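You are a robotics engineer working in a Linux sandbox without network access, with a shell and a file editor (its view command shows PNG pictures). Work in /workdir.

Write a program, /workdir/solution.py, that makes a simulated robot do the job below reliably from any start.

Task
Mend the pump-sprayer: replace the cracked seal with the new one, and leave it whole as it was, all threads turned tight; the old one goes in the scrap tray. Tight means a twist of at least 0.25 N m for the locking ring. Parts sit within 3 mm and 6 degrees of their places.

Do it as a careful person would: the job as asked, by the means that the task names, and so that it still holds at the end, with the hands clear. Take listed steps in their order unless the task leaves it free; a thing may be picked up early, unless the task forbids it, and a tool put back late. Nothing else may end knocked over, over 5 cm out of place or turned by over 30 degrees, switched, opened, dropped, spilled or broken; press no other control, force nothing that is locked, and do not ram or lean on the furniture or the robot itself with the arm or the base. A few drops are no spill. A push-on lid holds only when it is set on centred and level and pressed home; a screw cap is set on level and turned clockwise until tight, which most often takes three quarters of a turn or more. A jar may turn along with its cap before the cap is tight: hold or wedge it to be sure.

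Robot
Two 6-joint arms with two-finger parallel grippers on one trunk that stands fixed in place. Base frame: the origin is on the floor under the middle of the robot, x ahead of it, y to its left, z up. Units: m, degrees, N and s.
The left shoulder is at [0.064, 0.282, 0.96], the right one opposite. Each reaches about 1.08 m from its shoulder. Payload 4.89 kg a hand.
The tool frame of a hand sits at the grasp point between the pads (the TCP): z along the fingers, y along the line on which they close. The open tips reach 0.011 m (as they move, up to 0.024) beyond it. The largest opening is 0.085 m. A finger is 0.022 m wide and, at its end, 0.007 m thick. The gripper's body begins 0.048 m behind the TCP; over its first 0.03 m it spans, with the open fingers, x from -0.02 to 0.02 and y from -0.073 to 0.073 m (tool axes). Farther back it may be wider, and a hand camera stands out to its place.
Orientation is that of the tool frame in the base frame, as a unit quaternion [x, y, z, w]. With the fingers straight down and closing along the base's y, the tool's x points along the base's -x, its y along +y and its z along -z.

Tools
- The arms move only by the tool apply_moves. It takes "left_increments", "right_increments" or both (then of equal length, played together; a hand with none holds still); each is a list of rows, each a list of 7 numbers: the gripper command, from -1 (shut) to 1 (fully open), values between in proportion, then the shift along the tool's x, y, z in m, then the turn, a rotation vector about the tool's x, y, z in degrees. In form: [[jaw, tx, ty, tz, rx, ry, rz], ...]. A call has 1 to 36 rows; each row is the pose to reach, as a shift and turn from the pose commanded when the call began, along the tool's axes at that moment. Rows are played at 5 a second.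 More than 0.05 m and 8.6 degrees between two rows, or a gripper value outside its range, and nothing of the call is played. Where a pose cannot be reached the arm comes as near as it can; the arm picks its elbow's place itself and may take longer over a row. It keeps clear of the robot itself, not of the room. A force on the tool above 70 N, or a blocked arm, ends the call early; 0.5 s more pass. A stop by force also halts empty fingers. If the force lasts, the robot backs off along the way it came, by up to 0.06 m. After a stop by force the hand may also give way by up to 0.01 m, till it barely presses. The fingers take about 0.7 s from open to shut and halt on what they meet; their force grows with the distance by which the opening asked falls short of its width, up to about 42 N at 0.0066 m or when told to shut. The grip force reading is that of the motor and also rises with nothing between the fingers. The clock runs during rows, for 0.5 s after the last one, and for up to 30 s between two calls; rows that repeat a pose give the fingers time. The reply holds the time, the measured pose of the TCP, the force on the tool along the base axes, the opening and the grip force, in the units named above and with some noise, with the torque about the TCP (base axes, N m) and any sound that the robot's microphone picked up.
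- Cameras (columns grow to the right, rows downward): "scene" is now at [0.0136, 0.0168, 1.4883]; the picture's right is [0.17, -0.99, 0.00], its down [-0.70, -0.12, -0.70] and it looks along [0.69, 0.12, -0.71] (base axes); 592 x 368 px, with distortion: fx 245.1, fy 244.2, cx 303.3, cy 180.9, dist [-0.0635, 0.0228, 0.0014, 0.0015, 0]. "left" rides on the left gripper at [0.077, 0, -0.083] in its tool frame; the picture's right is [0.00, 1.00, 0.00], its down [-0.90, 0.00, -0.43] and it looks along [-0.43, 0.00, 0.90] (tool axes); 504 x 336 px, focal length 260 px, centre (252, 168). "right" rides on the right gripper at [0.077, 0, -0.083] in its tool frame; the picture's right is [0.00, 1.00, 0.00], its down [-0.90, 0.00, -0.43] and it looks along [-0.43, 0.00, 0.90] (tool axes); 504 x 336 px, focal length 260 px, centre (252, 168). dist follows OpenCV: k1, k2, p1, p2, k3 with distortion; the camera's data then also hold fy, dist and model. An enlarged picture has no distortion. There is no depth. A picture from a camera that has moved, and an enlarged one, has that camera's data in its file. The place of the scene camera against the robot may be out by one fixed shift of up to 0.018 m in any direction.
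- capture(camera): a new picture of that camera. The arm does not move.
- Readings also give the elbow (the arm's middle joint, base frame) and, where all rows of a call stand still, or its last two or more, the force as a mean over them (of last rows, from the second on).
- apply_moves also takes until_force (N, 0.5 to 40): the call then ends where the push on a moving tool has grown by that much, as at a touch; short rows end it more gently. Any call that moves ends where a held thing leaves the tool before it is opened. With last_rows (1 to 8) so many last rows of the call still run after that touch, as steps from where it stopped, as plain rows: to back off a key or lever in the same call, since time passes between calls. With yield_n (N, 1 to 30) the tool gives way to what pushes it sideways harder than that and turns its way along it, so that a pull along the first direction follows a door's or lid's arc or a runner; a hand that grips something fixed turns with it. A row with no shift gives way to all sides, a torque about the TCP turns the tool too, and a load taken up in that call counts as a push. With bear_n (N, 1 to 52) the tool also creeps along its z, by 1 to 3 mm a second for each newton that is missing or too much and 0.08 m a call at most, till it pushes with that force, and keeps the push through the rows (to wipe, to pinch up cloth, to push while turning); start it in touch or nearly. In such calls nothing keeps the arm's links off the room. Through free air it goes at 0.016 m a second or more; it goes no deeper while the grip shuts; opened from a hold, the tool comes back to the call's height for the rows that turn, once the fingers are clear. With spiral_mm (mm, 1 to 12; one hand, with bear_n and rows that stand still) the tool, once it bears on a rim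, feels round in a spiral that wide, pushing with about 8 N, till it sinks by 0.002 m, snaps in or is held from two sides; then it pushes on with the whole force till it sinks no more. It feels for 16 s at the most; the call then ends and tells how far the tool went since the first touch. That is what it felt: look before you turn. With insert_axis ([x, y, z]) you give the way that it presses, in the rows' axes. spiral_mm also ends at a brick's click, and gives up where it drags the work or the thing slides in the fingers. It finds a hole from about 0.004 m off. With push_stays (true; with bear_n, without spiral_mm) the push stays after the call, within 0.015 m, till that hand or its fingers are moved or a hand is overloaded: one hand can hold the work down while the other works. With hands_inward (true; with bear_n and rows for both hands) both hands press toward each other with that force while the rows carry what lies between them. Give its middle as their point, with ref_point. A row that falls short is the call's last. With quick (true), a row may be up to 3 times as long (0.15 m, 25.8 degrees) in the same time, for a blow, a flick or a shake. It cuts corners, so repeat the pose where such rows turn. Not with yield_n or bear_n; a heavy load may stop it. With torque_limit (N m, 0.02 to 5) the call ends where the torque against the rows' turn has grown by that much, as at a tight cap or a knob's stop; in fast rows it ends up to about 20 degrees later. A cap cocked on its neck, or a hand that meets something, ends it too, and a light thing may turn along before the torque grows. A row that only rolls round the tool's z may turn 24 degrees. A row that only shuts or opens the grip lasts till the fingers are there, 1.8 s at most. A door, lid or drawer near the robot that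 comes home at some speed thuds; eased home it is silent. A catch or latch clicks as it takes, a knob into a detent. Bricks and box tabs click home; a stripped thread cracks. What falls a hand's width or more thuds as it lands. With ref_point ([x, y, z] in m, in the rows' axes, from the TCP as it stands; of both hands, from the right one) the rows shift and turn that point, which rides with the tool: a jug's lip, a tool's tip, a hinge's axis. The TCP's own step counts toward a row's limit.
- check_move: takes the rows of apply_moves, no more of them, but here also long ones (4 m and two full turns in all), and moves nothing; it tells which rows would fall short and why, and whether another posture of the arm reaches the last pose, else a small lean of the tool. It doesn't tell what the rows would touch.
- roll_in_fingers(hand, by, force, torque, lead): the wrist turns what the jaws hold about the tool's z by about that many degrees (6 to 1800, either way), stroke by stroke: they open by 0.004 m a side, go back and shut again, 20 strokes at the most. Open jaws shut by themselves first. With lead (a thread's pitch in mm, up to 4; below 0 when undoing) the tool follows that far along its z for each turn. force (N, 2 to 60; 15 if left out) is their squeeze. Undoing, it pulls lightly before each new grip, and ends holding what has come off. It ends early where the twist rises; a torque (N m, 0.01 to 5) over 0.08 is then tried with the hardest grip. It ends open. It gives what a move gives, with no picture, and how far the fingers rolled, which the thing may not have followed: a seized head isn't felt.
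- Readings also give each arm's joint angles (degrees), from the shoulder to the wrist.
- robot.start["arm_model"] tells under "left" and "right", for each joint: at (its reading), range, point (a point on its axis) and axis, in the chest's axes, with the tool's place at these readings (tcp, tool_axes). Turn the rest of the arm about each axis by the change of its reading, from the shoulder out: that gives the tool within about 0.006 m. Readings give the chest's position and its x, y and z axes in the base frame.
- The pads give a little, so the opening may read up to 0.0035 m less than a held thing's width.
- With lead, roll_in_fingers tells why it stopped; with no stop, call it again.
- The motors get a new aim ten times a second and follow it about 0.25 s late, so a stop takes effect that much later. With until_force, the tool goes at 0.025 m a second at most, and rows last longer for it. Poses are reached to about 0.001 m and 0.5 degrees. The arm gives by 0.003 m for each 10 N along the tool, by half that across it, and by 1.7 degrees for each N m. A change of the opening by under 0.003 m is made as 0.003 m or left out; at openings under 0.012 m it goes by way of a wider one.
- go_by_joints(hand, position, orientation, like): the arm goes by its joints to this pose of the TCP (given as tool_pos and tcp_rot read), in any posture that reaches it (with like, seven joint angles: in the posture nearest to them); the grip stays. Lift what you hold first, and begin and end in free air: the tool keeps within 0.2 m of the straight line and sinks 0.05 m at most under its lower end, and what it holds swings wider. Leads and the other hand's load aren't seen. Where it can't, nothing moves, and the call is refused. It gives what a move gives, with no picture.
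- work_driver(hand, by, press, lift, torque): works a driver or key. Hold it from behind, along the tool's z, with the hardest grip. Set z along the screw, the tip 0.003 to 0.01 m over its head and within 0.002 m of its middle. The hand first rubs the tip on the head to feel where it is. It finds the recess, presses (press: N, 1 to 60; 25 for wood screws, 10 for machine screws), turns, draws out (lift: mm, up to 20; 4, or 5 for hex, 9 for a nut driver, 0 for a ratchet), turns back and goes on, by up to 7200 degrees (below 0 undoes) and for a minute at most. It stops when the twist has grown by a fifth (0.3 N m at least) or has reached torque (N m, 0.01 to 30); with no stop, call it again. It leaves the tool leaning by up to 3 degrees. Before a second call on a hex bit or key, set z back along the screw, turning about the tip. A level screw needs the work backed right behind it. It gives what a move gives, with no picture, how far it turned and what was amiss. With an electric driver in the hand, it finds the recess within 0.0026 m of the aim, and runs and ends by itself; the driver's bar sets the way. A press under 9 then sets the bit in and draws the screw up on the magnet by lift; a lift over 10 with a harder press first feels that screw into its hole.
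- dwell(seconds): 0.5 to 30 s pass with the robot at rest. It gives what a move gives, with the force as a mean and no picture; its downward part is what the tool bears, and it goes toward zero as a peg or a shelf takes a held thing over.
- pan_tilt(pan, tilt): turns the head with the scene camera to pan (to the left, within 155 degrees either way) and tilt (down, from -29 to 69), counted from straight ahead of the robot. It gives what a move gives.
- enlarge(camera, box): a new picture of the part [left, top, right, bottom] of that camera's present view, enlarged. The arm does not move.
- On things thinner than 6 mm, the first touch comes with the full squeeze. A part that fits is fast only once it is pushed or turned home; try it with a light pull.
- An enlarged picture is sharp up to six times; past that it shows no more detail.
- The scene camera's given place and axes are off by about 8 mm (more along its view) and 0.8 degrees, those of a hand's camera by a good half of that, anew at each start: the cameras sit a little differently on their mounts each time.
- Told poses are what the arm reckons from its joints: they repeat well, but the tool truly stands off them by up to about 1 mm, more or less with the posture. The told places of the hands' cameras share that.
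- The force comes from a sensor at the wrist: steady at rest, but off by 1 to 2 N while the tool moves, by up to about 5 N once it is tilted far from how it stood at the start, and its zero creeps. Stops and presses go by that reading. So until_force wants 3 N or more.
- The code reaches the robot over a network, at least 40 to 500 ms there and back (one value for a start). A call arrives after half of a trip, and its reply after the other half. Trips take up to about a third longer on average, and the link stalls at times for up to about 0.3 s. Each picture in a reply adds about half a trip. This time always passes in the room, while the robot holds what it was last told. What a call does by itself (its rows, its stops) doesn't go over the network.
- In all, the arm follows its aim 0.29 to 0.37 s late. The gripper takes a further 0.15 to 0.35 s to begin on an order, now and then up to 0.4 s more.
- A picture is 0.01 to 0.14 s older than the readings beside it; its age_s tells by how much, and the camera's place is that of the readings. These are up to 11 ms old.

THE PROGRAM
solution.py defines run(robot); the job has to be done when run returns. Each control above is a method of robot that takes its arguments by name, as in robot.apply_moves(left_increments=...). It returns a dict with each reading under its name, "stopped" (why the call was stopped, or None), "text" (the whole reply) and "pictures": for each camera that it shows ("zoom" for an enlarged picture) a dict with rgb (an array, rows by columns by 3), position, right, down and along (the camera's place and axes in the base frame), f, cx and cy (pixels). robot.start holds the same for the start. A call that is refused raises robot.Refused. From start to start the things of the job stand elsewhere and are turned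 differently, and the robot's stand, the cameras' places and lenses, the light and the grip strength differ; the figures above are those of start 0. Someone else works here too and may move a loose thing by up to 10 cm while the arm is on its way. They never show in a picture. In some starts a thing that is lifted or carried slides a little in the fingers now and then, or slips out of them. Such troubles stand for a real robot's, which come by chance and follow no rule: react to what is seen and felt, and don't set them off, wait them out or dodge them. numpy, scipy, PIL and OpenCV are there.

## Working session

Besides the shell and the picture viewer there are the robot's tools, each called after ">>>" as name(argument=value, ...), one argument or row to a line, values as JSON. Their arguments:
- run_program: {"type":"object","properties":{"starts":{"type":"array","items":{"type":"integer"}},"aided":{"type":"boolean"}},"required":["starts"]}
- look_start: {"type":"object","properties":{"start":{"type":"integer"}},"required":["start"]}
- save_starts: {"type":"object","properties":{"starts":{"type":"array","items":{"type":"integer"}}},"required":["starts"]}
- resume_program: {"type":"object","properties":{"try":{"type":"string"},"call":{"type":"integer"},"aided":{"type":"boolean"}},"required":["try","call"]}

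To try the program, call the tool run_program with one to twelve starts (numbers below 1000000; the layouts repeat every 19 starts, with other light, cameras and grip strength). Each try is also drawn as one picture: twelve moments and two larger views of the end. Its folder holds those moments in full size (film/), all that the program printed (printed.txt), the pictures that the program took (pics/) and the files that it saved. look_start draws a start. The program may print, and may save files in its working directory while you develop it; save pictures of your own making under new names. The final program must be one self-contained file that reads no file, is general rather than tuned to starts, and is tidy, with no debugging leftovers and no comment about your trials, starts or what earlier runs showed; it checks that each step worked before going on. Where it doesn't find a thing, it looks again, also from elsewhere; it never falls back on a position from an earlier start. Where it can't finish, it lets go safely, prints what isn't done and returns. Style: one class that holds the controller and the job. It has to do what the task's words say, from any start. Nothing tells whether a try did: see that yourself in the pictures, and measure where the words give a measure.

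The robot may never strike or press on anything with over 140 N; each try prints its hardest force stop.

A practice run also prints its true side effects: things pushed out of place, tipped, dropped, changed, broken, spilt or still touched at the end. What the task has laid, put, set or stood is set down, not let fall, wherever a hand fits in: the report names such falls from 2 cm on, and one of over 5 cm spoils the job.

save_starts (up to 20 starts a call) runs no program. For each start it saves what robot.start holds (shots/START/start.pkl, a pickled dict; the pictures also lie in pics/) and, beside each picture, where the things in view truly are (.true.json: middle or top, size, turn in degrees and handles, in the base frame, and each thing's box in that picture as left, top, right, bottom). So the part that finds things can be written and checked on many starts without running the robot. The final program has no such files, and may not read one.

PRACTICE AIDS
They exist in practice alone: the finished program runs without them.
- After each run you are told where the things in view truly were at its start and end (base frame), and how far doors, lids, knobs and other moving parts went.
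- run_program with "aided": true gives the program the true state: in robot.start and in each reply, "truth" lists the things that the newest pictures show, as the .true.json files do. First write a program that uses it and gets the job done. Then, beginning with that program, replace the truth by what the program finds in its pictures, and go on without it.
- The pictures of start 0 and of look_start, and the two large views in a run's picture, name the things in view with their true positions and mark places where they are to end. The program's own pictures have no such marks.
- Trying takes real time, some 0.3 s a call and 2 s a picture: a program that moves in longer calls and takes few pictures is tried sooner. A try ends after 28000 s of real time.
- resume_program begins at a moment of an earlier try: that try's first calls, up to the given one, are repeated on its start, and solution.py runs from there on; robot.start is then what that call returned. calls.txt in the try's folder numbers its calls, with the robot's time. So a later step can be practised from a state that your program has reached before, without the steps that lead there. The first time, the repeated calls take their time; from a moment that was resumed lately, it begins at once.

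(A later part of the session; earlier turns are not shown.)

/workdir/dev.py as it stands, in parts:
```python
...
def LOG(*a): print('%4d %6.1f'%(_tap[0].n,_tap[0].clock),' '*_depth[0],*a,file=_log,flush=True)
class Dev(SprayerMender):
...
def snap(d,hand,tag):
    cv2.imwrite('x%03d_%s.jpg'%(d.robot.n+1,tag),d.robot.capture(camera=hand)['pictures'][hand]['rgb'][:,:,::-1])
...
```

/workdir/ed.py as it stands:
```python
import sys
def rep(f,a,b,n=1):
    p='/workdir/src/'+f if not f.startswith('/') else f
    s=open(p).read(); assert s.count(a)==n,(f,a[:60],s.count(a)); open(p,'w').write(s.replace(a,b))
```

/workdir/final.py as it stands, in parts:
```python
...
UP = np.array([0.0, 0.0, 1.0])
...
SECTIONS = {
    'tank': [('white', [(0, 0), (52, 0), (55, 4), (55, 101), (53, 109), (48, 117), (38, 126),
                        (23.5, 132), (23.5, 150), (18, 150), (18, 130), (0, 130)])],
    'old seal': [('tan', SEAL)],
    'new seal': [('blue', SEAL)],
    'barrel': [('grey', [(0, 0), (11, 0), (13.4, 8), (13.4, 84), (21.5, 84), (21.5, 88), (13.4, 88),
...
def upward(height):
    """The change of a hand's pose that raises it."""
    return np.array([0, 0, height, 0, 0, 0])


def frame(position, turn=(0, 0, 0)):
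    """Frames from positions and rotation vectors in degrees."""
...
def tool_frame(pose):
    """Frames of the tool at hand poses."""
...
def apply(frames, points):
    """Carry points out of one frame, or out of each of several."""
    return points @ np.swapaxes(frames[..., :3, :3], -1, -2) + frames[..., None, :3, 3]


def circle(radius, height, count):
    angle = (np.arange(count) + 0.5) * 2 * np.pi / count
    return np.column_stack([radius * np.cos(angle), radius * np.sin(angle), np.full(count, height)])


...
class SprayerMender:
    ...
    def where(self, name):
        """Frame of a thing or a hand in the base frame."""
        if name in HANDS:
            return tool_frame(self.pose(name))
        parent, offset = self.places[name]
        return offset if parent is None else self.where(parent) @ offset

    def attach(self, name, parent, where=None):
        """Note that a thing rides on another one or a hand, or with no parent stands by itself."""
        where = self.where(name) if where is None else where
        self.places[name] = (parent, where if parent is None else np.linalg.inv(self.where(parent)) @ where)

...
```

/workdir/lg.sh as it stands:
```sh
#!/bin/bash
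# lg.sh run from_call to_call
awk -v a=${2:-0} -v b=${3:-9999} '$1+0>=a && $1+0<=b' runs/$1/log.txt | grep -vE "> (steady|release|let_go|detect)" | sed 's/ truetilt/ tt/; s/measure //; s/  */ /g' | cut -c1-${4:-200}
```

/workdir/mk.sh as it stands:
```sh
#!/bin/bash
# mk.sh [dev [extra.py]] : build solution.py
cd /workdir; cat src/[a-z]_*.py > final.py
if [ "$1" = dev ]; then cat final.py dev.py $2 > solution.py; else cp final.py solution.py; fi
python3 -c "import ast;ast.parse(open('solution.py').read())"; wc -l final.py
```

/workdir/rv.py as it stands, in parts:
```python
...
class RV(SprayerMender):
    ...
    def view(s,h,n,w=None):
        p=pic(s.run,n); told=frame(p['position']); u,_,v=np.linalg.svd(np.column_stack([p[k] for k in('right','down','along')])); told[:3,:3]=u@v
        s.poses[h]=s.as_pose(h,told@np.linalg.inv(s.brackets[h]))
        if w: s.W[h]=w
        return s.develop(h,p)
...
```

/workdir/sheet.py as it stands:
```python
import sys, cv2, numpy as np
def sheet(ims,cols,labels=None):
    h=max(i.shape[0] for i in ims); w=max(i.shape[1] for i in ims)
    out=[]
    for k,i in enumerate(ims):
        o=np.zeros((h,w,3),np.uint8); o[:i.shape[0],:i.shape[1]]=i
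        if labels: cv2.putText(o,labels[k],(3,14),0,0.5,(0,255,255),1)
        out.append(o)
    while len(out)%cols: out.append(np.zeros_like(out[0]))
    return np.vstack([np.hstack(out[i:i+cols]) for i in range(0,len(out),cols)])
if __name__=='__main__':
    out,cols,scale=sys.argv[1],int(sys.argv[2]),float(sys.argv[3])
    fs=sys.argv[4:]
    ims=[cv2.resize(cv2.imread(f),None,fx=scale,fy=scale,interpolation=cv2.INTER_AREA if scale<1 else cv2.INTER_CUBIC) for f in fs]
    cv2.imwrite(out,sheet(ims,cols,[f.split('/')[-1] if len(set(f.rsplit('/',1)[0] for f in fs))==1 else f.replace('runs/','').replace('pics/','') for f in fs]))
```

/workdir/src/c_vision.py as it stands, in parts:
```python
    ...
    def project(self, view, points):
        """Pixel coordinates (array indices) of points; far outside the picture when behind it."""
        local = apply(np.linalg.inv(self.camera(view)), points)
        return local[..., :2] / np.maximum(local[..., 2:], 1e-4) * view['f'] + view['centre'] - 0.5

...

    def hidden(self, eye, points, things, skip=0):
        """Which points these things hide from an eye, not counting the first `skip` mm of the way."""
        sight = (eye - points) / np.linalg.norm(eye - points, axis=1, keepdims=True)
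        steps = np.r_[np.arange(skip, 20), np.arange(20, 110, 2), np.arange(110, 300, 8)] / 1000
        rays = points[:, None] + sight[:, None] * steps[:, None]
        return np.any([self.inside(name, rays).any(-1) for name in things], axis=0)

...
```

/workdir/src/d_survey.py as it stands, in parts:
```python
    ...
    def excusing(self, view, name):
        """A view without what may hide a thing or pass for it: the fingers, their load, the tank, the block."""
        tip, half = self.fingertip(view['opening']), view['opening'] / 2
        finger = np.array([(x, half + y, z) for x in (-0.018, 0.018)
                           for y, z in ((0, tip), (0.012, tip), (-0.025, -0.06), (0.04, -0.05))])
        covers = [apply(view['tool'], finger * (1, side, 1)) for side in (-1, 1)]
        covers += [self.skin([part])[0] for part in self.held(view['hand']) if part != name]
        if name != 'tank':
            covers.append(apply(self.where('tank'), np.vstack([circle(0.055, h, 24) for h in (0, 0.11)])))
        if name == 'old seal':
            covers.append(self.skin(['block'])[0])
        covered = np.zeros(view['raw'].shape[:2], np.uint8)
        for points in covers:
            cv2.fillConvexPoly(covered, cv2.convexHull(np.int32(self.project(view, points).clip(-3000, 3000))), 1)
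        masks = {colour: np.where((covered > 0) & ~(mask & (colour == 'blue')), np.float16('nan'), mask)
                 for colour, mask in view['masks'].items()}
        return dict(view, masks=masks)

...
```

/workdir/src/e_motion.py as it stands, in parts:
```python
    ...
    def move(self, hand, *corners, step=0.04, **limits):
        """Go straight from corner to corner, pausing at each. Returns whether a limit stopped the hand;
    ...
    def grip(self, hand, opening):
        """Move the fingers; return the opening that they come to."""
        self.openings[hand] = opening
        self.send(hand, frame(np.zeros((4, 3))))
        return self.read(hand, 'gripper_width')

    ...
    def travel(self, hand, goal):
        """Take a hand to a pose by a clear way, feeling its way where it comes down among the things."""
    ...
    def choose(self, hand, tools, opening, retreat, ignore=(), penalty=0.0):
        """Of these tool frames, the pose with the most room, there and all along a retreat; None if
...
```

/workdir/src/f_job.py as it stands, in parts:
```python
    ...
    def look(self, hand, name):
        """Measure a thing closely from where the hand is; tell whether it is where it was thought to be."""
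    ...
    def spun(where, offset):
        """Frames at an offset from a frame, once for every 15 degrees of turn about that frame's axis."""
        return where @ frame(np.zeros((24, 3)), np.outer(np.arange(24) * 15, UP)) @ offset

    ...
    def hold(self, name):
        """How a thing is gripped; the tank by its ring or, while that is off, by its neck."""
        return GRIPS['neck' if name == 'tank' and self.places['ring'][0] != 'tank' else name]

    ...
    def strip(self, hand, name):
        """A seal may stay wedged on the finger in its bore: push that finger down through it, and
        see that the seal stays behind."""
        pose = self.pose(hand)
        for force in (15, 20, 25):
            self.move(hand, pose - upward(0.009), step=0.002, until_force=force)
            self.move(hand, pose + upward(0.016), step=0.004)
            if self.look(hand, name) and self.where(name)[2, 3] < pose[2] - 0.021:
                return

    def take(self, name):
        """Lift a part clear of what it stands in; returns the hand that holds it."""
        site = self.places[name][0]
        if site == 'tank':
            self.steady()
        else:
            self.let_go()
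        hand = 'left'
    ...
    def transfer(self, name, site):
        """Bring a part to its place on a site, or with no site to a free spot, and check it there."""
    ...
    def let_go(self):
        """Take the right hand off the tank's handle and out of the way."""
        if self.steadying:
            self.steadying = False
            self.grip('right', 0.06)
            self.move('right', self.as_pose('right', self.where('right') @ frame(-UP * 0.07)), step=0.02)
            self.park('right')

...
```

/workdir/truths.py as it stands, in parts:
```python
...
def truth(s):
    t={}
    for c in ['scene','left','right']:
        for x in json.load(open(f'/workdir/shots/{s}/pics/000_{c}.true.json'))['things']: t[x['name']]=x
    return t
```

```bash
cd /workdir; ls -d runs/02[2-9]* runs/030*; ls tmp | head -100; ls *.py *.sh; cat mkres.py
```

```text
runs/022_start2
runs/023_start3
runs/024_start3
runs/025_start3
runs/026_start17
runs/026_start3
runs/027_start1
runs/027_start10
runs/027_start2
runs/027_start7
runs/027_start8
runs/027_start9
runs/028_start2
runs/029_start7
runs/030_start7
a.png
b.png
cases.py
e1.py
m1.py
m2.py
m3.py
o.jpg
o.png
p.py
res.py
s.png
sceneA.png
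sceneB.png
slides.py
t1.py
t2.py
t3.py
x1.py
x10.py
x11.py
x12.py
x2.py
x3.py
x4.py
x5.py
x6.py
x7.py
x8.py
x9.py
x9a.py
dev.py
e1.py
e10.py
e2.py
e3.py
e4.py
e5.py
e6.py
e7.py
e8.py
e9.py
ed.py
final.py
lg.sh
lib.py
mk.sh
mkres.py
mock.py
rect.py
rv.py
sheet.py
solution.py
sv.py
t_cal.py
t_cal2.py
t_carve.py
t_col.py
t_crop.py
t_dbg.py
t_dim.py
t_fit.py
t_map.py
truths.py
vt.py
"""mkres.py run call extra.py : build a solution.py that restores the state saved at that call and runs extra's MAIN."""
import sys,glob,pickle,zlib,base64,subprocess,json,numpy as np
run,n,extra=sys.argv[1:4]
st=pickle.load(open(sorted(glob.glob(f'runs/{run}/state_{int(n):03d}_*.pkl'))[-1],'rb')); st.pop('poses',None)
if 'lenses' not in st:
    st['lenses']={}
    for h in ('left','right'):
        j=json.load(open(f'runs/{run}/pics/000_{h}.json')); st['lenses'][h]={'f':j['f'],'centre':(j['cx'],j['cy']),'size':np.array([504,336])}
blob=base64.b64encode(zlib.compress(pickle.dumps(st))).decode()
open('tmp/res.py','w').write(f"\nimport zlib,base64\nSTATE={blob!r}\nCALL={int(n)}\n"+open(extra).read())
print(subprocess.run(['./mk.sh','dev','tmp/res.py'],capture_output=True,text=True))
```

```bash
cd /workdir; cat > tmp/p.py <<'EOF'
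from ed import rep
rep('f_job.py','''        """A seal may stay wedged on the finger in its bore: push that finger down through it, and
        see that the seal stays behind."""
        pose = self.pose(hand)
        for force in (15, 20, 25):
            self.move(hand, pose - upward(0.009), step=0.002, until_force=force)
            self.move(hand, pose + upward(0.016), step=0.004)
            if self.look(hand, name) and self.where(name)[2, 3] < pose[2] - 0.021:
                return
''','''        """A seal may stay wedged on the finger in its bore: push that finger down through it, and
        see that the seal stays behind when the hand rises."""
        pose = self.pose(hand)
        for force in (24, 30, 36, 36):
            self.move(hand, pose - upward(0.018), step=0.002, until_force=force)
            low = self.capture(hand)
            around = self.silhouette(low, [apply(self.where(name), circle(0.034, 0.007, 24))])
            self.move(hand, pose + upward(0.014), step=0.004)
            before, after = (view['masks'][SECTIONS[name][0][0]] & around for view in (low, self.capture(hand)))
            if (before & after).sum() < 0.75 * (before | after).sum():
                return
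        self.move(hand, pose, step=0.004, until_force=6)
        self.grip(hand, self.hold(name).squeeze)
        self.attach(name, hand)
        raise RuntimeError(f'the {name} clings to the finger')
''')
rep('d_survey.py','''        covered = np.zeros(view['raw'].shape[:2], np.uint8)
        for points in covers:
            cv2.fillConvexPoly(covered, cv2.convexHull(np.int32(self.project(view, points).clip(-3000, 3000))), 1)
        masks = {colour: np.where((covered > 0) & ~(mask''','''        covered = self.silhouette(view, covers)
        masks = {colour: np.where(covered & ~(mask''')
rep('c_vision.py','''    def hidden(self, eye''','''    def silhouette(self, view, bodies):
        """The pixels of a view that these bodies cover; each is the hull of some points."""
        covered = np.zeros(view['raw'].shape[:2], np.uint8)
        for points in bodies:
            cv2.fillConvexPoly(covered, cv2.convexHull(np.int32(self.project(view, points).clip(-3000, 3000))), 1)
        return covered > 0

    def hidden(self, eye''')
EOF
PYTHONPATH=. python3 tmp/p.py
cat > tmp/x1.py <<'EOF'
def MAIN(d):
    cap=d.capture; last=[]
    def capture(h):
        v=cap(h); last.append(v)
        if len(last)>1 and d.places['old seal'][0]=='tray':
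            a,b=last[-2:]
            around=d.silhouette(a,[apply(d.where('old seal'),circle(0.034,0.007,24))])
            A,B=a['masks']['tan']&around,b['masks']['tan']&around
            LOG('IOU',(A&B).sum()/max((A|B).sum(),1),A.sum(),B.sum())
        return v
    d.capture=capture
    import types
    def weak(hand,name):
        pose=d.pose(hand); d.capture(hand); d.move(hand,pose+upward(0.014),step=0.004); d.capture(hand); d.move(hand,pose,step=0.004)
        Dev.strip(d,hand,name)
    d.strip=weak
    d.transfer('old seal','tray')
EOF
ls runs/050_start384/state*; python3 mkres.py 050_start384 155 tmp/x1.py | cut -c1-200
```

```text
runs/050_start384/state_033_make_room.pkl
runs/050_start384/state_061_make_room.pkl
runs/050_start384/state_061_transfer.pkl
runs/050_start384/state_085_transfer.pkl
runs/050_start384/state_129_transfer.pkl
runs/050_start384/state_155_transfer.pkl
runs/050_start384/state_193_make_room.pkl
runs/050_start384/state_248_make_room.pkl
runs/050_start384/state_295_make_room.pkl
runs/050_start384/state_371_make_room.pkl
runs/050_start384/state_402_make_room.pkl
CompletedProcess(args=['./mk.sh', 'dev', 'tmp/res.py'], returncode=0, stdout='1547 final.py\n', stderr='')
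```

>>> resume_program(
  try="050_start384",
  call=155,
)

```text
start 384: the program ran to its end; ended at 465 s after 1 calls; force stops 0; side effects: ps tank is still touched; picture: runs/051_start384/film.png
truly, at the start (base frame, m): pump sprayer tank middle [0.731, -0.029, 0.985], turned -24.0 degrees; new seal middle [0.703, -0.101, 0.917], turned 157.0 degrees; pump barrel middle [0.728, -0.028, 1.036], turned -24.0 degrees; pump plunger middle [0.728, -0.028, 1.069], turned -24.0 degrees; locking ring middle [0.728, -0.028, 1.061], turned -24.0 degrees; scrap top [0.506, -0.071, 0.914], turned -48.0 degrees; scrap tray middle [0.506, -0.071, 0.922], turned -48.0 degrees; parts block middle [0.532, 0.151, 0.935], turned -45.0 degrees
truly, at the end (base frame, m): pump sprayer tank middle [0.701, 0.093, 0.985], turned -69.0 degrees; new seal middle [0.703, -0.101, 0.917], turned 157.0 degrees; pump barrel middle [0.553, 0.171, 0.967], turned -105.0 degrees; pump plunger middle [0.513, 0.13, 0.964], turned -75.0 degrees; locking ring middle [0.579, 0.033, 0.925], turned 15.0 degrees; cracked seal middle [0.7, 0.098, 1.061], turned -69.0 degrees; scrap top [0.506, -0.071, 0.914], turned -48.0 degrees; parts block middle [0.532, 0.151, 0.935], turned -45.0 degrees; leaflet middle [0.813, 0.199, 1.043], turned -45.0 degrees; scrap tray middle [0.506, -0.071, 0.922], turned -48.0 degrees
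); s.room=s.room.astype('f8')
                                                                            ~~~~~~^^^
  File "solution.py", line 1604, in dump
    pickle.dump({'poses':{h:s.pose(h) for h in HANDS},**{k:v for k,v in s.__dict__.items() if k not in('robot','shapes','cells','readings')}},open('state_%03d_%s.pkl'%(s.robot.n,tag),'wb'))
    ~~~~~~~~~~~^^^^^^^^^^^^^^^^^^^^^^^^^^^^^^^^^^^^^^^^^^^^^^^^^^^^^^^^^^^^^^^^^^^^^^^^^^^^^^^^^^^^^^^^^^^^^^^^^^^^^^^^^^^^^^^^^^^^^^^^^^^^^^^^^^^^^^^^^^^^^^^^^^^^^^^^^^^^^^^^^^^^^^^^^^^^^^
AttributeError: Can't get local object 'MAIN.<locals>.capture'
```

```bash
cd /workdir; sed -i 's/    import types/    d.dump=lambda t:0/' tmp/x1.py; python3 mkres.py 050_start384 155 tmp/x1.py | cut -c1-200
```

```text
CompletedProcess(args=['./mk.sh', 'dev', 'tmp/res.py'], returncode=0, stdout='1547 final.py\n', stderr='')
```

>>> resume_program(
  try="050_start384",
  call=155,
)

```text
start 384: the program ran to its end; ended at 530 s after 31 calls; force stops 0; side effects: none; picture: runs/052_start384/film.png
truly, at the start (base frame, m): pump sprayer tank middle [0.731, -0.029, 0.985], turned -24.0 degrees; new seal middle [0.703, -0.101, 0.917], turned 157.0 degrees; pump barrel middle [0.728, -0.028, 1.036], turned -24.0 degrees; pump plunger middle [0.728, -0.028, 1.069], turned -24.0 degrees; locking ring middle [0.728, -0.028, 1.061], turned -24.0 degrees; scrap top [0.506, -0.071, 0.914], turned -48.0 degrees; scrap tray middle [0.506, -0.071, 0.922], turned -48.0 degrees; parts block middle [0.532, 0.151, 0.935], turned -45.0 degrees
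truly, at the end (base frame, m): pump sprayer tank middle [0.701, 0.094, 0.985], turned -69.0 degrees; new seal middle [0.703, -0.101, 0.917], turned 157.0 degrees; pump barrel middle [0.553, 0.171, 0.967], turned -105.0 degrees; pump plunger middle [0.513, 0.13, 0.964], turned -75.0 degrees; locking ring middle [0.579, 0.033, 0.925], turned 15.0 degrees; cracked seal middle [0.501, -0.07, 0.921], turned -93.0 degrees; scrap top [0.507, -0.071, 0.914], turned -48.0 degrees; scrap tray middle [0.507, -0.071, 0.922], turned -48.0 degrees; parts block middle [0.532, 0.151, 0.935], turned -45.0 degrees; leaflet middle [0.813, 0.199, 1.043], turned -45.0 degrees
truly, parts that move: sink unit cupboard door turns from 0 (shut) to 94 (open) degrees: 0 at the start, 0 to 0 on the way, 0 at the end
```

```bash
cd /workdir; ./lg.sh 052_start384 168 200 170 | grep -vE "travel"
```

```text
 169 495.5 > set_down left old seal tray
 171 507.9 guarded left free short [-0.9 0.3 0.5] z 973.0 F [ 0.2 0. -0.4]
 172 507.9 tray on None: ok e0.89 c0.98 at [506.5 -69.9 909.7] lean 0.0 moved [-0.7 1.9 0.5] 
 173 507.9 old seal on left: ok e0.85 c0.93 at [514.3 -47.3 943.8] lean 1.2 moved [ 0.4 0.3 -0. ] rel [-1.9 15.2 29.2] w 11.9 N 6.8
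 175 513.5 guarded left stop short [ 0.2 -0.2 6.4] z 941.9 F [-0.4 -0.5 0.6]
 176 515.6 grip left 0.026 -> 0.0259 N 0.1 F [-0.6 -0.5 -0.1]
 177 515.6 IOU 0.0 0 0
 179 518.1 IOU 0.9563120567375887 3398 3498
 180 521.0 > strip left old seal
 181 523.9 guarded left stop short [ 0.3 -0.7 13.8] z 937.4 F [-0.7 -0.7 2. ]
 182 523.9 IOU 0.7252311756935271 2687 2537
 184 526.7 IOU 0.18014510706069722 3637 3032
 186 529.0 tray on None: ok e0.79 c0.89 at [500.7 -67.9 908.9] lean 0.0 moved [-5.8 2. -0.9] 
 186 529.0 old seal on tray: ok e0.89 c0.93 at [501.7 -67.6 911. ] lean 0.2 moved [-0. 0.5 -0.9] rel [0.5 0.9 2.1] 
 186 529.0 END cpu 4 mem 163
```

```bash
cd /workdir; sed -i 's/sum() < 0.75 \* (before/sum() < 0.6 * (before/' src/f_job.py; for r in 023_start3 024_start3 025_start3 029_start7 030_start7; do echo "== $r"; ls runs/$r | grep -vE "^m[0-9]" | tr '\n' ' '; echo; grep -vE "measure|travel|> " runs/$r/log.txt 2>/dev/null | tail -32 | cut -c1-170; done
```

```text
== 023_start3
calls.txt film film.png log.txt pics printed.txt solution.py x152_p.jpg x154_a.jpg x156_b.jpg x158_c.jpg x160_d.jpg x162_d.jpg x164_d.jpg x166_d.jpg x168_d.jpg x170_d.jpg x172_d.jpg x174_d.jpg x176_d.jpg 
 156  402.9  (array([493., -23., 926.]), 4, 156)
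 158  405.3  (array([492., -24., 926.]), 5, 158)
 159  407.1  guarded left free short [2.6 0.7 0.1] z 938.5 F [2.8 3.4 1.3]
 160  407.1  1 (array([492., -24., 926.]), 5, 160) (array([548., -14., 985.]), 0, 160) [2.8 3.4 1.3] [-1.6 -2.7  2.7] 44.8 27.0
 161  409.3  guarded left free short [ 1.4 -0.2  0.5] z 938.9 F [9.4 3.8 0.9]
 162  409.3  2 (array([487., -26., 926.]), 5, 162) (array([543., -14., 985.]), 0, 162) [9.4 3.8 0.9] [-7.2 -4.   4.6] 44.8 26.5
 163  411.3  guarded left free short [ 0.1 -0.6  0.8] z 939.2 F [8.8 0.1 1.6]
 164  411.3  3 (array([483., -27., 927.]), 5, 164) (array([539., -13., 985.]), 0, 164) [8.8 0.1 1.6] [-8.2 -1.3  2.7] 44.8 27.1
 165  413.3  guarded left free short [-0.2 -1.1  0.7] z 939.1 F [10.3 -2.1  3. ]
 166  413.3  4 (array([480., -29., 926.]), 5, 166) (array([535., -12., 985.]), 0, 166) [10.3 -2.1  3. ] [-8.   1.2  2.7] 44.5 26.6
 167  415.1  guarded left free short [ 1.3 -0.3  0.4] z 938.8 F [13.4 -6.1  4.4]
 168  415.1  5 (array([478., -29., 926.]), 5, 168) (array([532., -11., 985.]), 0, 168) [13.4 -6.1  4.4] [-10.    4.    2.8] 44.5 27.3
 169  417.1  guarded left free short [ 1.  -0.7  0.8] z 939.2 F [16.8 -7.9  5.4]
 170  417.1  6 (array([475., -30., 927.]), 5, 170) (array([528., -11., 985.]), 1, 170) [16.8 -7.9  5.4] [-12.7   5.8   2.7] 44.0 26.9
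 171  419.1  guarded left free short [ 1.  -0.4  1.1] z 939.5 F [20.2 -9.6  6.6]
 172  419.1  7 (array([471., -30., 927.]), 5, 172) (array([525., -10., 986.]), 1, 172) [20.2 -9.6  6.6] [-16.2   8.4   2.8] 44.0 26.8
 173  421.2  guarded left free short [ 0.9 -1.1  0.8] z 939.2 F [ 23.7 -10.8   9.4]
 174  421.2  8 (array([468., -32., 927.]), 6, 174) (array([521., -10., 986.]), 1, 174) [ 23.7 -10.8   9.4] [-17.6   9.3   2.2] 43.7 27.0
 175  423.2  guarded left free short [ 0.8 -0.1  0.8] z 939.2 F [ 26.4 -13.9   9. ]
 176  423.2  9 (array([466., -32., 928.]), 6, 176) (array([519., -10., 986.]), 2, 176) [ 26.4 -13.9   9. ] [-20.8  10.8   0.8] 43.7 27.1
 177  424.9  Traceback (most recent call last):
  File "solution.py", line 1433, in run
    try: MAIN(d)
         ~~~~^^^
  File "solution.py", line 1452, in MAIN
    st=d.move(h,P+np.r_[out*0.004*k,0,0,0],step=0.002,until_force=25); snap(d,h,'d'); LOG(k,tru(d,'new seal'),tru(d,'tank'),d.read(h,'contact_force'),d.read('right','cont
  File "solution.py", line 1398, in move
    r=super().move(hand,*c,**k)
  File "solution.py", line 727, in move
    raise RuntimeError(f'the {hand} hand was stopped: {stopped}')

 177  424.9  END cpu 1
== 024_start3
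calls.txt film film.png log.txt pics printed.txt solution.py x155_g.jpg x157_up.jpg x159_up.jpg x161_up.jpg 
 149  385.0   guarded right free short [0.4 0.7 0.3] z 989.9 F [-1.3  0.1  0.5]
 153  402.6  guarded left free short [ 0.8 -0.4  0.6] z 939.0 F [-0.3  1.8  1.2]
 155  404.7  g r 57.9 z 926.0 tilt 5 yaw 135.0 | tank tilt 0 F [-0.4  1.6  1.9] T [0.14, 0.17, -0.17] w 44.8 26.7 tcp [480.  -26.6 938.7 193.4  30.2  -0.4]
 156  406.5  guarded left free short [ 0.2 -0.  -2.9] z 939.5 F [-3.3  3.  -4.2]
 157  406.5  up r 57.7 z 927.0 tilt 5 yaw 135.0 | tank tilt 0 F [-3.3  3.  -4.2] T [0.21, 0.09, -0.13] w 44.8 26.7 tcp [480.5 -26.9 939.5 193.6  29.7  -0.2]
 158  408.8  guarded left free short [ 0.4  1.2 -2.3] z 944.1 F [ -2.5   4.1 -11. ]
 159  408.8  up r 58.4 z 931.0 tilt 5 yaw 135.0 | tank tilt 1 F [ -2.5   4.1 -11. ] T [0.26, 0.26, -0.12] w 44.8 26.5 tcp [480.7 -25.7 944.1 193.7  29.8  -0.1]
 160  411.0  guarded left free short [-0.8  0.9 -0.4] z 950.0 F [ -3.8   8.3 -12.2]
 161  411.0  up r 59.1 z 936.0 tilt 6 yaw 134.0 | tank tilt 3 F [ -3.8   8.3 -12.2] T [0.21, 0.2, 0.06] w 45.1 26.4 tcp [479.5 -26.  950.  194.1  30.1  -0.5]
 161  411.0  END cpu 1
== 025_start3
calls.txt film film.png log.txt pics printed.txt solution.py x155_g.jpg x157_pull.jpg x159_dwell.jpg x161_dwell.jpg x163_dwell.jpg x165_dwell.jpg x167_back.jpg x169_radial8.jpg x171_radial-8.jpg x173_radial0.jpg x175_vertical8.jpg x177_vertical-8.jpg x179_vertical0.jpg x181_tangential8.jpg x183_tangential-8.jpg x185_tangential0.jpg 
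 149  384.8   guarded right free short [-0.3 -0.2  0.3] z 990.3 F [-1.2 -0.2  1. ]
 153  402.3  guarded left free short [ 0.1 -0.1  0.1] z 938.5 F [-0.8  1.4  1.4]
 155  404.5  g r 58.9 z 926.0 tilt 5 yaw 135.0 | tank tilt 0 F [-2.5  0.7  1.5] T [0.25, 0.18, -0.18] w 44.8 26.7 tcp [479.7 -26.6 938.7 194.3  30.1  -0.3]
 157  408.5  pull r 57.7 z 927.0 tilt 5 yaw 135.0 | tank tilt 1 F [ 9.5 -2.1  1.3] T [-0.02, -0.07, -0.2] w 44.5 24.9 tcp [459.3 -33.9 939.5 194.8  30.4   0.4]
 159  434.4  dwell r 58.0 z 927.0 tilt 5 yaw 135.0 | tank tilt 1 F [ 5.5 -3.3  2.6] T [-0.14, -0.06, -0.19] w 44.0 24.1 tcp [458.2 -34.9 939.8 194.8  30.2   0.5]
 161  460.2  dwell r 58.3 z 927.0 tilt 5 yaw 135.0 | tank tilt 1 F [ 4.7 -2.7  2.2] T [-0.17, -0.08, -0.23] w 44.0 24.2 tcp [457.8 -34.8 939.3 194.8  30.4   0.7]
 163  486.1  dwell r 58.7 z 926.0 tilt 5 yaw 135.0 | tank tilt 0 F [ 1.4 -2.1  1.6] T [-0.18, -0.14, -0.16] w 44.0 23.7 tcp [457.6 -34.6 939.2 194.7  30.4   0.7]
 165  512.0  dwell r 57.8 z 926.0 tilt 6 yaw 136.0 | tank tilt 0 F [ 2.7 -0.8  1.3] T [-0.06, 0.09, -0.28] w 44.0 24.1 tcp [457.5 -34.4 939.  194.7  30.4   0.7]
 167  516.0  back r 55.6 z 926.0 tilt 7 yaw 135.0 | tank tilt 2 F [-13.2   3.5   3.2] T [-0.05, 0.06, -0.41] w 44.8 26.2 tcp [475.6 -27.  938.1 194.   29.6  -0.2]
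 169  518.0  radial8 r 57.1 z 926.0 tilt 6 yaw 135.0 | tank tilt 1 F [-14.5   3.    3.4] T [0.36, 0.08, -0.19] w 45.6 26.7 tcp [479.4 -24.  938.5 198.8  29.8   8.3]
 171  520.0  radial-8 r 57.7 z 928.0 tilt 6 yaw 136.0 | tank tilt 1 F [-7.1 12.7  1.1] T [-0.77, -0.15, 0.04] w 45.1 27.2 tcp [483.3 -26.5 937.3 191.9  29.8  -6.9]
 173  521.8  radial0 r 57.9 z 926.0 tilt 5 yaw 135.0 | tank tilt 1 F [-1.9 13.2  0.6] T [0.16, -0.01, 0.01] w 45.1 26.6 tcp [482.4 -26.  937.2 193.4  30.1  -2.5]
 175  523.6  vertical8 r 56.9 z 926.0 tilt 6 yaw 136.0 | tank tilt 1 F [-4.9  8.5 -0.4] T [0.2, 0.23, -0.55] w 44.8 26.5 tcp [479.1 -30.  937.6 201.   29.8   0.3]
 177  525.6  vertical-8 r 57.9 z 927.0 tilt 5 yaw 135.0 | tank tilt 0 F [-5.9  9.  -0.7] T [0.03, 0.05, 0.51] w 44.8 25.8 tcp [480.4 -24.8 938.3 188.9  30.2   0.5]
 179  527.4  vertical0 r 57.4 z 926.0 tilt 6 yaw 136.0 | tank tilt 1 F [-7.6  8.7 -2.9] T [-0.2, 0.12, -0.42] w 44.8 26.0 tcp [479.8 -27.7 938.1 193.1  29.9   0. ]
 181  529.2  tangential8 r 57.3 z 926.0 tilt 6 yaw 135.0 | tank tilt 1 F [-6.6  9.4  0.9] T [-0.36, 0.06, -0.39] w 44.8 25.9 tcp [478.3 -28.2 936.6 194.6  37.6  -0. ]
 183  531.2  tangential-8 r 58.0 z 926.0 tilt 5 yaw 135.0 | tank tilt 0 F [-7.5  6.7 -0.7] T [-0.27, -0.08, -0.3] w 44.8 26.2 tcp [481.9 -26.4 939.8 194.4  22.3   0. ]
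 185  533.0  tangential0 r 57.1 z 926.0 tilt 6 yaw 135.0 | tank tilt 0 F [-4.5  7.7  0.7] T [0.02, 0.18, -0.12] w 44.8 25.9 tcp [481.3 -26.9 938.3 194.9  30.   -0.1]
 185  533.0  END cpu 1
== 029_start7
calls.txt film film.png log.txt pics printed.txt solution.py x058_open.jpg x060_g.jpg x062_pull1.jpg x064_pull2.jpg x066_pull3.jpg x068_pull4.jpg x070_pull5.jpg x072_pull6.jpg 
  49  172.5   guarded right free short [ 0.5 -0.7  0.4] z 1031.5 F [ 1.9 -0.7 -2. ]
  52  179.1   guarded right free short [0.1 0.  0. ] z 990.2 F [ 2.3 -0.8 -2. ]
  56  191.3  guarded left free short [ 0.6 -0.6  0.7] z 978.4 F [ 0.3 -0.2  1.8]
  57  195.1  guarded left free short [ 0.2 -0.1 -0.5] z 933.1 F [0.4 0.2 2. ]
  72  213.8  END cpu 1
== 030_start7
calls.txt film film.png log.txt pics printed.txt solution.py x053_open.jpg x055_press.jpg x057_g.jpg x059_vertical15.jpg x061_vertical-15.jpg x063_vertical0.jpg x065_tangential-12.jpg x067_tangential-24.jpg x069_tangential0.jpg x071_radial15.jpg x073_radial-15.jpg x075_radial0.jpg 
  49  170.0  guarded right stop short [-0.2 -0.1 11.3] z 1145.3 F [ 0.1 -0.4  0.6]
  51  178.4  guarded left free short [ 0.5  0.2 -0.2] z 975.4 F [ 0.8 -0.6  1.8]
  52  182.2  guarded left free short [-0.2 -0.3  0.2] z 933.4 F [ 0.5 -0.2  2.1]
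  75  214.3  END cpu 1
```

```bash
cd /workdir; cat truths.py; ls shots | head -40 | tr '\n' ' '; python3 - <<'EOF'
import truths, numpy as np
for L in (3,5,6,7,17,4):
    t=truths.truth(L)
    print(L, {k:(np.round(np.array(v['centre'])*1000).tolist(), v.get('yaw'), v.get('tilt'), np.round(np.array(v.get('size',[0]))*1000).tolist()) for k,v in t.items() if k in('new seal','pump sprayer tank','locking ring','scrap tray','parts block')})
EOF
```

```text
import json
def truth(s):
    t={}
    for c in ['scene','left','right']:
        for x in json.load(open(f'/workdir/shots/{s}/pics/000_{c}.true.json'))['things']: t[x['name']]=x
    return t
0 1 10 1000 1001 1002 11 12 13 14 15 16 17 18 19 2 22 24 25 26 3 32 36 38 4 41 5 6 7 8 9 3 {'pump sprayer tank': ([624.0, -54.0, 985.0], 14.0, 0, [222.0, 110.0, 150.0]), 'new seal': ([649.0, -105.0, 920.0], 150.0, 6, [45.0, 45.0, 14.0]), 'locking ring': ([621.0, -55.0, 1061.0], 14.0, 0, [57.0, 57.0, 30.0]), 'scrap tray': ([400.0, 54.0, 922.0], -28.0, 0, [100.0, 85.0, 25.0]), 'parts block': ([497.0, 186.0, 935.0], -45.0, 0, [48.0, 110.0, 50.0])}
5 {'pump sprayer tank': ([631.0, -161.0, 985.0], -36.0, 0, [222.0, 110.0, 150.0]), 'new seal': ([637.0, -216.0, 920.0], 99.0, 5, [45.0, 45.0, 14.0]), 'locking ring': ([628.0, -159.0, 1061.0], -36.0, 0, [57.0, 57.0, 30.0]), 'parts block': ([497.0, 115.0, 935.0], -45.0, 0, [48.0, 110.0, 50.0]), 'scrap tray': ([408.0, -53.0, 922.0], -55.0, 0, [100.0, 85.0, 25.0])}
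6 {'pump sprayer tank': ([695.0, -52.0, 985.0], -4.0, 0, [222.0, 110.0, 150.0]), 'new seal': ([630.0, -56.0, 919.0], 127.0, 5, [45.0, 45.0, 14.0]), 'locking ring': ([692.0, -51.0, 1061.0], -4.0, 0, [57.0, 57.0, 30.0]), 'scrap tray': ([387.0, 73.0, 922.0], -10.0, 0, [100.0, 85.0, 25.0]), 'parts block': ([497.0, 186.0, 935.0], -45.0, 0, [48.0, 110.0, 50.0])}
7 {'pump sprayer tank': ([601.0, 62.0, 986.0], -6.0, 2, [222.0, 110.0, 150.0]), 'new seal': ([536.0, 31.0, 917.0], 132.0, 1, [45.0, 45.0, 14.0]), 'locking ring': ([599.0, 63.0, 1062.0], -6.0, 2, [57.0, 57.0, 30.0]), 'parts block': ([426.0, 257.0, 935.0], -45.0, 0, [48.0, 110.0, 50.0]), 'scrap tray': ([329.0, 184.0, 922.0], -48.0, 0, [100.0, 85.0, 25.0])}
17 {'pump sprayer tank': ([646.0, -129.0, 985.0], -10.0, 0, [222.0, 110.0, 150.0]), 'new seal': ([590.0, -135.0, 920.0], 149.0, 10, [45.0, 45.0, 14.0]), 'locking ring': ([642.0, -129.0, 1061.0], -10.0, 0, [57.0, 57.0, 30.0]), 'scrap tray': ([389.0, 66.0, 922.0], -62.0, 0, [100.0, 85.0, 25.0]), 'parts block': ([462.0, 221.0, 935.0], -45.0, 0, [48.0, 110.0, 50.0])}
4 {'pump sprayer tank': ([731.0, -29.0, 985.0], -24.0, 0, [222.0, 110.0, 150.0]), 'new seal': ([703.0, -101.0, 917.0], 157.0, 0, [45.0, 45.0, 14.0]), 'locking ring': ([728.0, -28.0, 1061.0], -24.0, 0, [57.0, 57.0, 30.0]), 'scrap tray': ([506.0, -71.0, 922.0], -48.0, 0, [100.0, 85.0, 25.0]), 'parts block': ([532.0, 151.0, 935.0], -45.0, 0, [48.0, 110.0, 50.0])}
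```

```bash
cd /workdir; cat runs/029_start7/printed.txt | cut -c1-220; echo; cat runs/030_start7/printed.txt | cut -c1-220; sed -n '/^def MAIN(d):$/,$p' runs/030_start7/solution.py | cut -c1-240 | tail -40; python3 sheet.py tmp/s.png 3 1 runs/029_start7/x058_open.jpg runs/029_start7/x060_g.jpg runs/029_start7/x070_pull5.jpg runs/030_start7/x057_g.jpg runs/030_start7/x067_tangential-24.jpg runs/030_start7/x071_radial15.jpg
```

```text
open r 67.0 z 917.0 tilt 1 yaw 140.0 | tank tilt 2 yaw -66.0 F [0.4 0.2 2. ] w 58.1 0.1 tcp [588.5 134.3 933.1]
g r 66.9 z 917.0 tilt 0 yaw 139.0 | tank tilt 2 yaw -65.0 F [0.9 0.1 4.6] w 43.6 32.6 tcp [588.5 134.9 934.2]
pull1 r 67.8 z 917.0 tilt 1 yaw 139.0 | tank tilt 2 yaw -65.0 F [11.2 -4.5  4.9] w 43.6 32.5 tcp [585.6 136.3 934.4]
pull2 r 68.6 z 918.0 tilt 0 yaw 140.0 | tank tilt 2 yaw -65.0 F [ 21.2 -12.4   5.9] w 43.6 32.6 tcp [580.9 138.7 935.3]
pull3 r 68.9 z 919.0 tilt 1 yaw 139.0 | tank tilt 3 yaw -64.0 F [ 27.7 -20.8  11.2] w 43.6 33.2 tcp [575.2 141.9 936.2]
pull4 r 69.8 z 920.0 tilt 2 yaw 140.0 | tank tilt 4 yaw -63.0 F [ 29.5 -27.9  13.3] w 44.0 32.5 tcp [568.1 144.9 935.9]
pull5 r 69.8 z 921.0 tilt 2 yaw 140.0 | tank tilt 4 yaw -63.0 F [ 27.5 -29.   15. ] w 44.0 32.5 tcp [562.1 149.2 934.1]
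the left hand was stopped: stopped in row 6 (left hand): the held thing left the tool; the commanded
pull6 r 68.0 z 918.0 tilt 2 yaw 139.0 | tank tilt 3 yaw -63.0 F [-1.   0.5  4.9] w 0.0 23.8 tcp [552.5 158.2 935.7]

open r 67.5 z 917.0 tilt 1 yaw 138.0 | tank tilt 2 yaw -65.0 F [ 0.5 -0.2  2.1] T [0.11, 0.2, -0.08] w 58.3 R [ 0.5 -0.8  0.2]
press r 67.5 z 917.0 tilt 1 yaw 138.0 | tank tilt 2 yaw -65.0 F [ 0.4 -0.1  2.3] T [0.12, 0.21, -0.07] w 58.3 R [ 0.3 -0.9 45.9]
g r 67.5 z 917.0 tilt 1 yaw 138.0 | tank tilt 2 yaw -65.0 F [3.6 4.2 4. ] T [-0.02, -0.05, 0.35] w 43.6 R [ 1.  -2.5 46.5]
vertical15 r 67.4 z 917.0 tilt 0 yaw 139.0 | tank tilt 2 yaw -61.0 F [10.4  3.6  3.4] T [0.07, 0.05, -0.85] w 44.9 R [-0.2 -3.5 46.7]
the left hand fell short of its aim
vertical-15 r 68.1 z 917.0 tilt 0 yaw 139.0 | tank tilt 2 yaw -64.0 F [-4.2 -7.9  7.6] T [0.21, 0.05, 0.75] w 44.9 R [ 0.8 -1.5 45.6]
vertical0 r 68.1 z 917.0 tilt 0 yaw 139.0 | tank tilt 2 yaw -64.0 F [-7.8 -4.3 10.7] T [0.04, 0.27, -0.61] w 44.0 R [ 0.9 -1.4 45.3]
tangential-12 r 68.1 z 917.0 tilt 0 yaw 139.0 | tank tilt 2 yaw -64.0 F [-12.4  -2.5   5.4] T [0.11, -0.05, -0.49] w 43.6 R [ 1.7 -0.6 45.1]
tangential-24 r 69.1 z 919.0 tilt 1 yaw 139.0 | tank tilt 3 yaw -65.0 F [-20.6   6.6  -7.4] T [-0.89, -2.14, -0.55] w 43.6 R [ 9.2 -5.  46.8]
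tangential0 r 67.8 z 917.0 tilt 0 yaw 139.0 | tank tilt 2 yaw -65.0 F [-7.1  7.2  0. ] T [0.47, 0.47, -0.1] w 43.6 R [ 2.7 -0.9 45.7]
the left hand fell short of its aim
radial15 r 68.3 z 917.0 tilt 1 yaw 140.0 | tank tilt 2 yaw -66.0 F [-3.7 18.  15. ] T [0.79, 0.14, 0.13] w 42.0 R [ 1.2 -3.1 45.4]
the left hand was stopped: stopped in row 9 (left hand): the held thing left the tool; the commanded
radial-15 r 67.5 z 917.0 tilt 0 yaw 140.0 | tank tilt 2 yaw -66.0 F [-8.   7.2 13.6] T [0.17, 0.29, -0.64] w 16.5 R [ 2.7 -3.2 45.6]
the left hand was stopped: stopped in row 14 (left hand): the force on the tool passed its limit at 
radial0 r 68.3 z 917.0 tilt 0 yaw 139.0 | tank tilt 1 yaw -66.0 F [-1.8  1.5  6.6] T [0.2, 0.27, -0.07] w 0.0 R [-0.7 -0.6  3.1]
def MAIN(d):
    h='left'
    c=np.array([0.594,0.131,0.920]); out=(c-d.where('tank')[:3,3])*(1,1,0); az=bearing(out)%360; out=heading(az)
    d.places.pop('new seal')
    d.openings['right']=0; top=np.r_[d.where('tank')[:2,3],0.912+0.208+0.024,250,15,0]
    top[:2]+=heading(250)[:2]*0.006
    d.travel('right',top+V(0,0,.02)); d.move('right',top-V(0,0,.01),step=.002,until_force=5)
    T=tool_frame(np.r_[c+out*0.001+UP*0.003,az,32,0])@frame(-UP*0.012)
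    P=d.as_pose(h,T); R=d.as_pose(h,T@frame(-UP*0.05)); d.openings[h]=0.058
    d.travel(h,R); d.move(h,P,step=0.004,until_force=6)
    def rec(tag):
        snap(d,h,tag); s=d.robot.truth[TN['new seal']]; t=d.robot.truth[TN['tank']]; ax=np.array(t['centre'])-heading(t['yaw'])*.0035; r=np.array(s['centre'])-ax
        print(tag,'r %.1f z %.1f tilt %s yaw %s | tank tilt %s yaw %s'%(np.hypot(*r[:2])*1000,s['centre'][2]*1000,s['tilt'],s['yaw']-t['yaw'],t['tilt'],t['yaw']),'F',d.read(h,'contact_force'),'T',d.read(h,'ft_torque').tolist(),'w %.1f'%(d.r
    rec('open')
    d.send('right',frame(np.zeros((12,3))),bear_n=45,push_stays=True,insert_axis=(-d.where('right')[2,:3]).tolist()); rec('press')
    d.grip(h,0.0); rec('g')
    T=frame(out*0.004)@T
    k=c-out*0.018
    for ax,name in ((UP,'vertical'),(np.cross(UP,out),'tangential'),(out,'radial')):
        for a in ((15,-15,0) if name!='tangential' else (-12,-24,0)):
            try: d.move(h,d.as_pose(h,frame(k,ax*a)@frame(-k)@T),step=0.002)
            except RuntimeError as e: print(str(e)[:100])
            rec(name+str(a))
```

View /workdir/tmp/s.png

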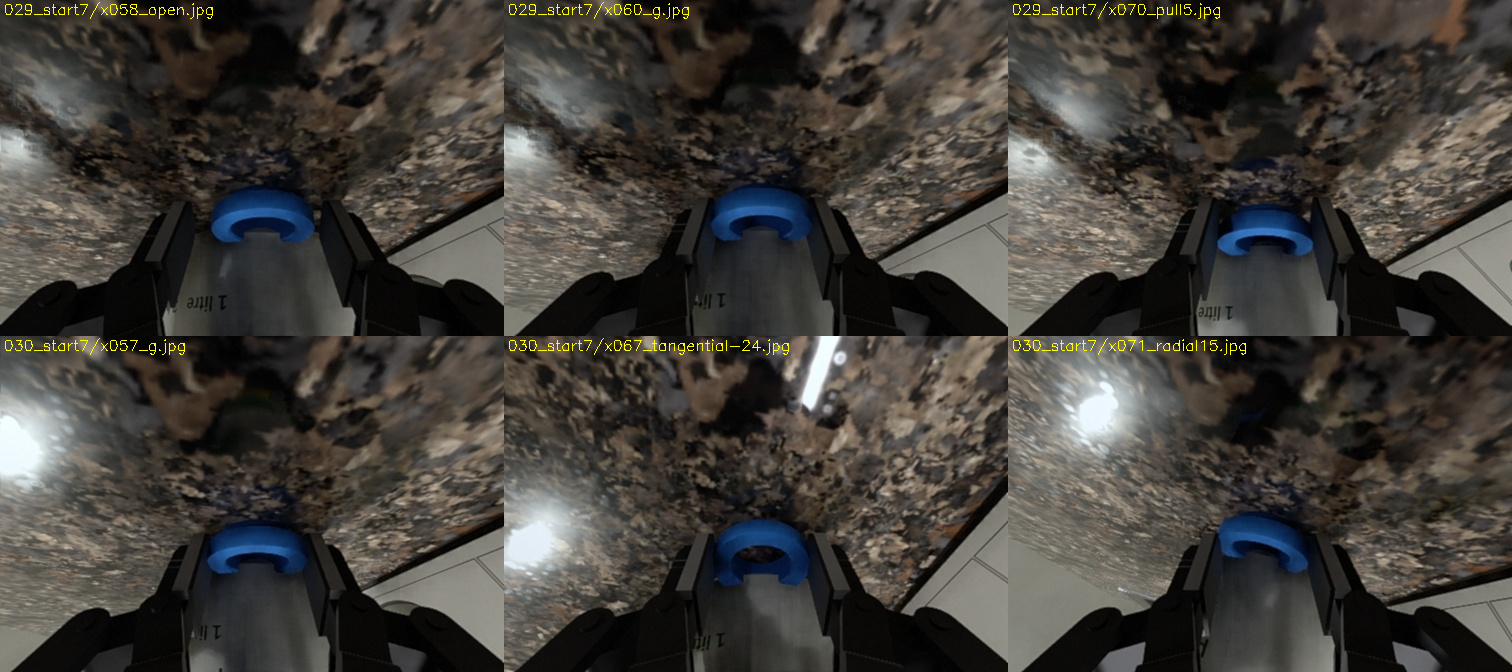

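```bash
cd /workdir; python3 - <<'EOF'
import cv2, numpy as np
ims=[]
for f in ('x060_g','x064_pull2','x068_pull4'):
    im=cv2.imread(f'runs/029_start7/{f}.jpg')[160:290,180:340]
    ims.append(cv2.resize(np.clip(im.astype(float)*1.5,0,255).astype('u1'),None,fx=3.2,fy=3.2,interpolation=cv2.INTER_CUBIC))
cv2.imwrite('tmp/s.png',np.hstack(ims))
EOF
cat > tmp/x1.py <<'EOF'
def MAIN(d):
    h='left'; d.let_go()
    c=d.where('new seal')[:3,3]+UP*0.010
    d.places.pop('new seal')
    for tilt,dep in ((0,0.016),(30,0.012)):
        tools=d.spun(frame(c),tool_frame((0,0,0,0,tilt,0))@frame((0,0,-dep)))
        P=d.choose(h,tools,0.058,UP*0.05)
        d.openings[h]=0.058
        d.travel(h,P+upward(0.04)); d.move(h,P,step=0.004,until_force=6)
        for w in (0.04,0.03,0.02,0.0):
            d.grip(h,w); snap(d,h,'t%d_%d'%(tilt,w*1000))
        d.grip(h,0.058); d.move(h,P+upward(0.04))
EOF
python3 mkres.py 050_start384 155 tmp/x1.py | cut -c1-200
```

```text
CompletedProcess(args=['./mk.sh', 'dev', 'tmp/res.py'], returncode=0, stdout='1547 final.py\n', stderr='')
```

View /workdir/tmp/s.png

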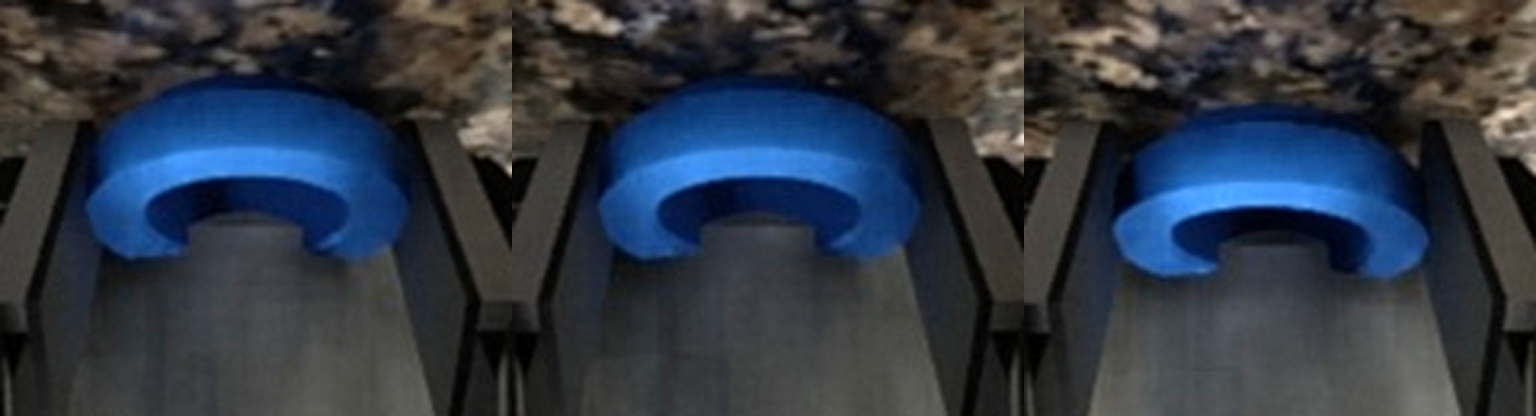

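>>> resume_program(
  try="050_start384",
  call=155,
)

```text
start 384: the program ran to its end; ended at 501 s after 17 calls; force stops 0; side effects: none; picture: runs/053_start384/film.png
truly, at the start (base frame, m): pump sprayer tank middle [0.731, -0.029, 0.985], turned -24.0 degrees; new seal middle [0.703, -0.101, 0.917], turned 157.0 degrees; pump barrel middle [0.728, -0.028, 1.036], turned -24.0 degrees; pump plunger middle [0.728, -0.028, 1.069], turned -24.0 degrees; locking ring middle [0.728, -0.028, 1.061], turned -24.0 degrees; scrap top [0.506, -0.071, 0.914], turned -48.0 degrees; scrap tray middle [0.506, -0.071, 0.922], turned -48.0 degrees; parts block middle [0.532, 0.151, 0.935], turned -45.0 degrees
truly, at the end (base frame, m): pump sprayer tank middle [0.701, 0.093, 0.985], turned -69.0 degrees; new seal middle [0.706, -0.102, 0.917], turned 158.0 degrees; pump barrel middle [0.553, 0.171, 0.967], turned -105.0 degrees; pump plunger middle [0.513, 0.13, 0.964], turned -75.0 degrees; locking ring middle [0.579, 0.033, 0.925], turned 15.0 degrees; cracked seal middle [0.7, 0.098, 1.061], turned -69.0 degrees; scrap top [0.506, -0.071, 0.914], turned -48.0 degrees; scrap tray middle [0.506, -0.071, 0.922], turned -48.0 degrees; parts block middle [0.532, 0.151, 0.935], turned -45.0 degrees; leaflet middle [0.813, 0.199, 1.043], turned -45.0 degrees
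Traceback (most recent call last):
  File "solution.py", line 1629, in run
    try: MAIN(d)
         ~~~~^^^
  File "solution.py", line 1645, in MAIN
    d.travel(h,P+upward(0.04)); d.move(h,P,step=0.004,until_force=6)
               ~^~~~~~~~~~~~~
TypeError: unsupported operand type(s) for +: 'NoneType' and 'float'
```

```bash
cd /workdir; ./lg.sh 053_start384 155 200 170 | grep -vE "travel"; python3 sheet.py tmp/a.png 4 0.75 runs/053_start384/x*.jpg
```

```text
 157 467.3 grip right 0.06 -> 0.0605 N 0.0 F [-1.3 -5.6 0.9]
 161 483.5 guarded left free short [ 0.8 0.4 -0.4] z 975.1 F [ 0.1 -0.1 -0.2]
 162 486.8 guarded left free short [-0.2 0.1 0.1] z 935.6 F [-0.1 0. -0.9]
 163 489.0 grip left 0.04 -> 0.0409 N 1.4 F [ 0.2 -0.3 0.1]
 165 491.6 grip left 0.03 -> 0.0315 N 7.8 F [ 0.8 -0.3 2. ]
 167 494.4 grip left 0.02 -> 0.0259 N 23.0 F [0.3 0.1 2.7]
 169 496.6 grip left 0.0 -> 0.0245 N 31.8 F [-0.2 0.2 2.4]
 171 499.3 grip left 0.058 -> 0.0584 N 0.0 F [-0.5 -0.6 -0.7]
 172 500.8 Traceback (most recent call last):
 172 500.8 END cpu 1 mem 113
```

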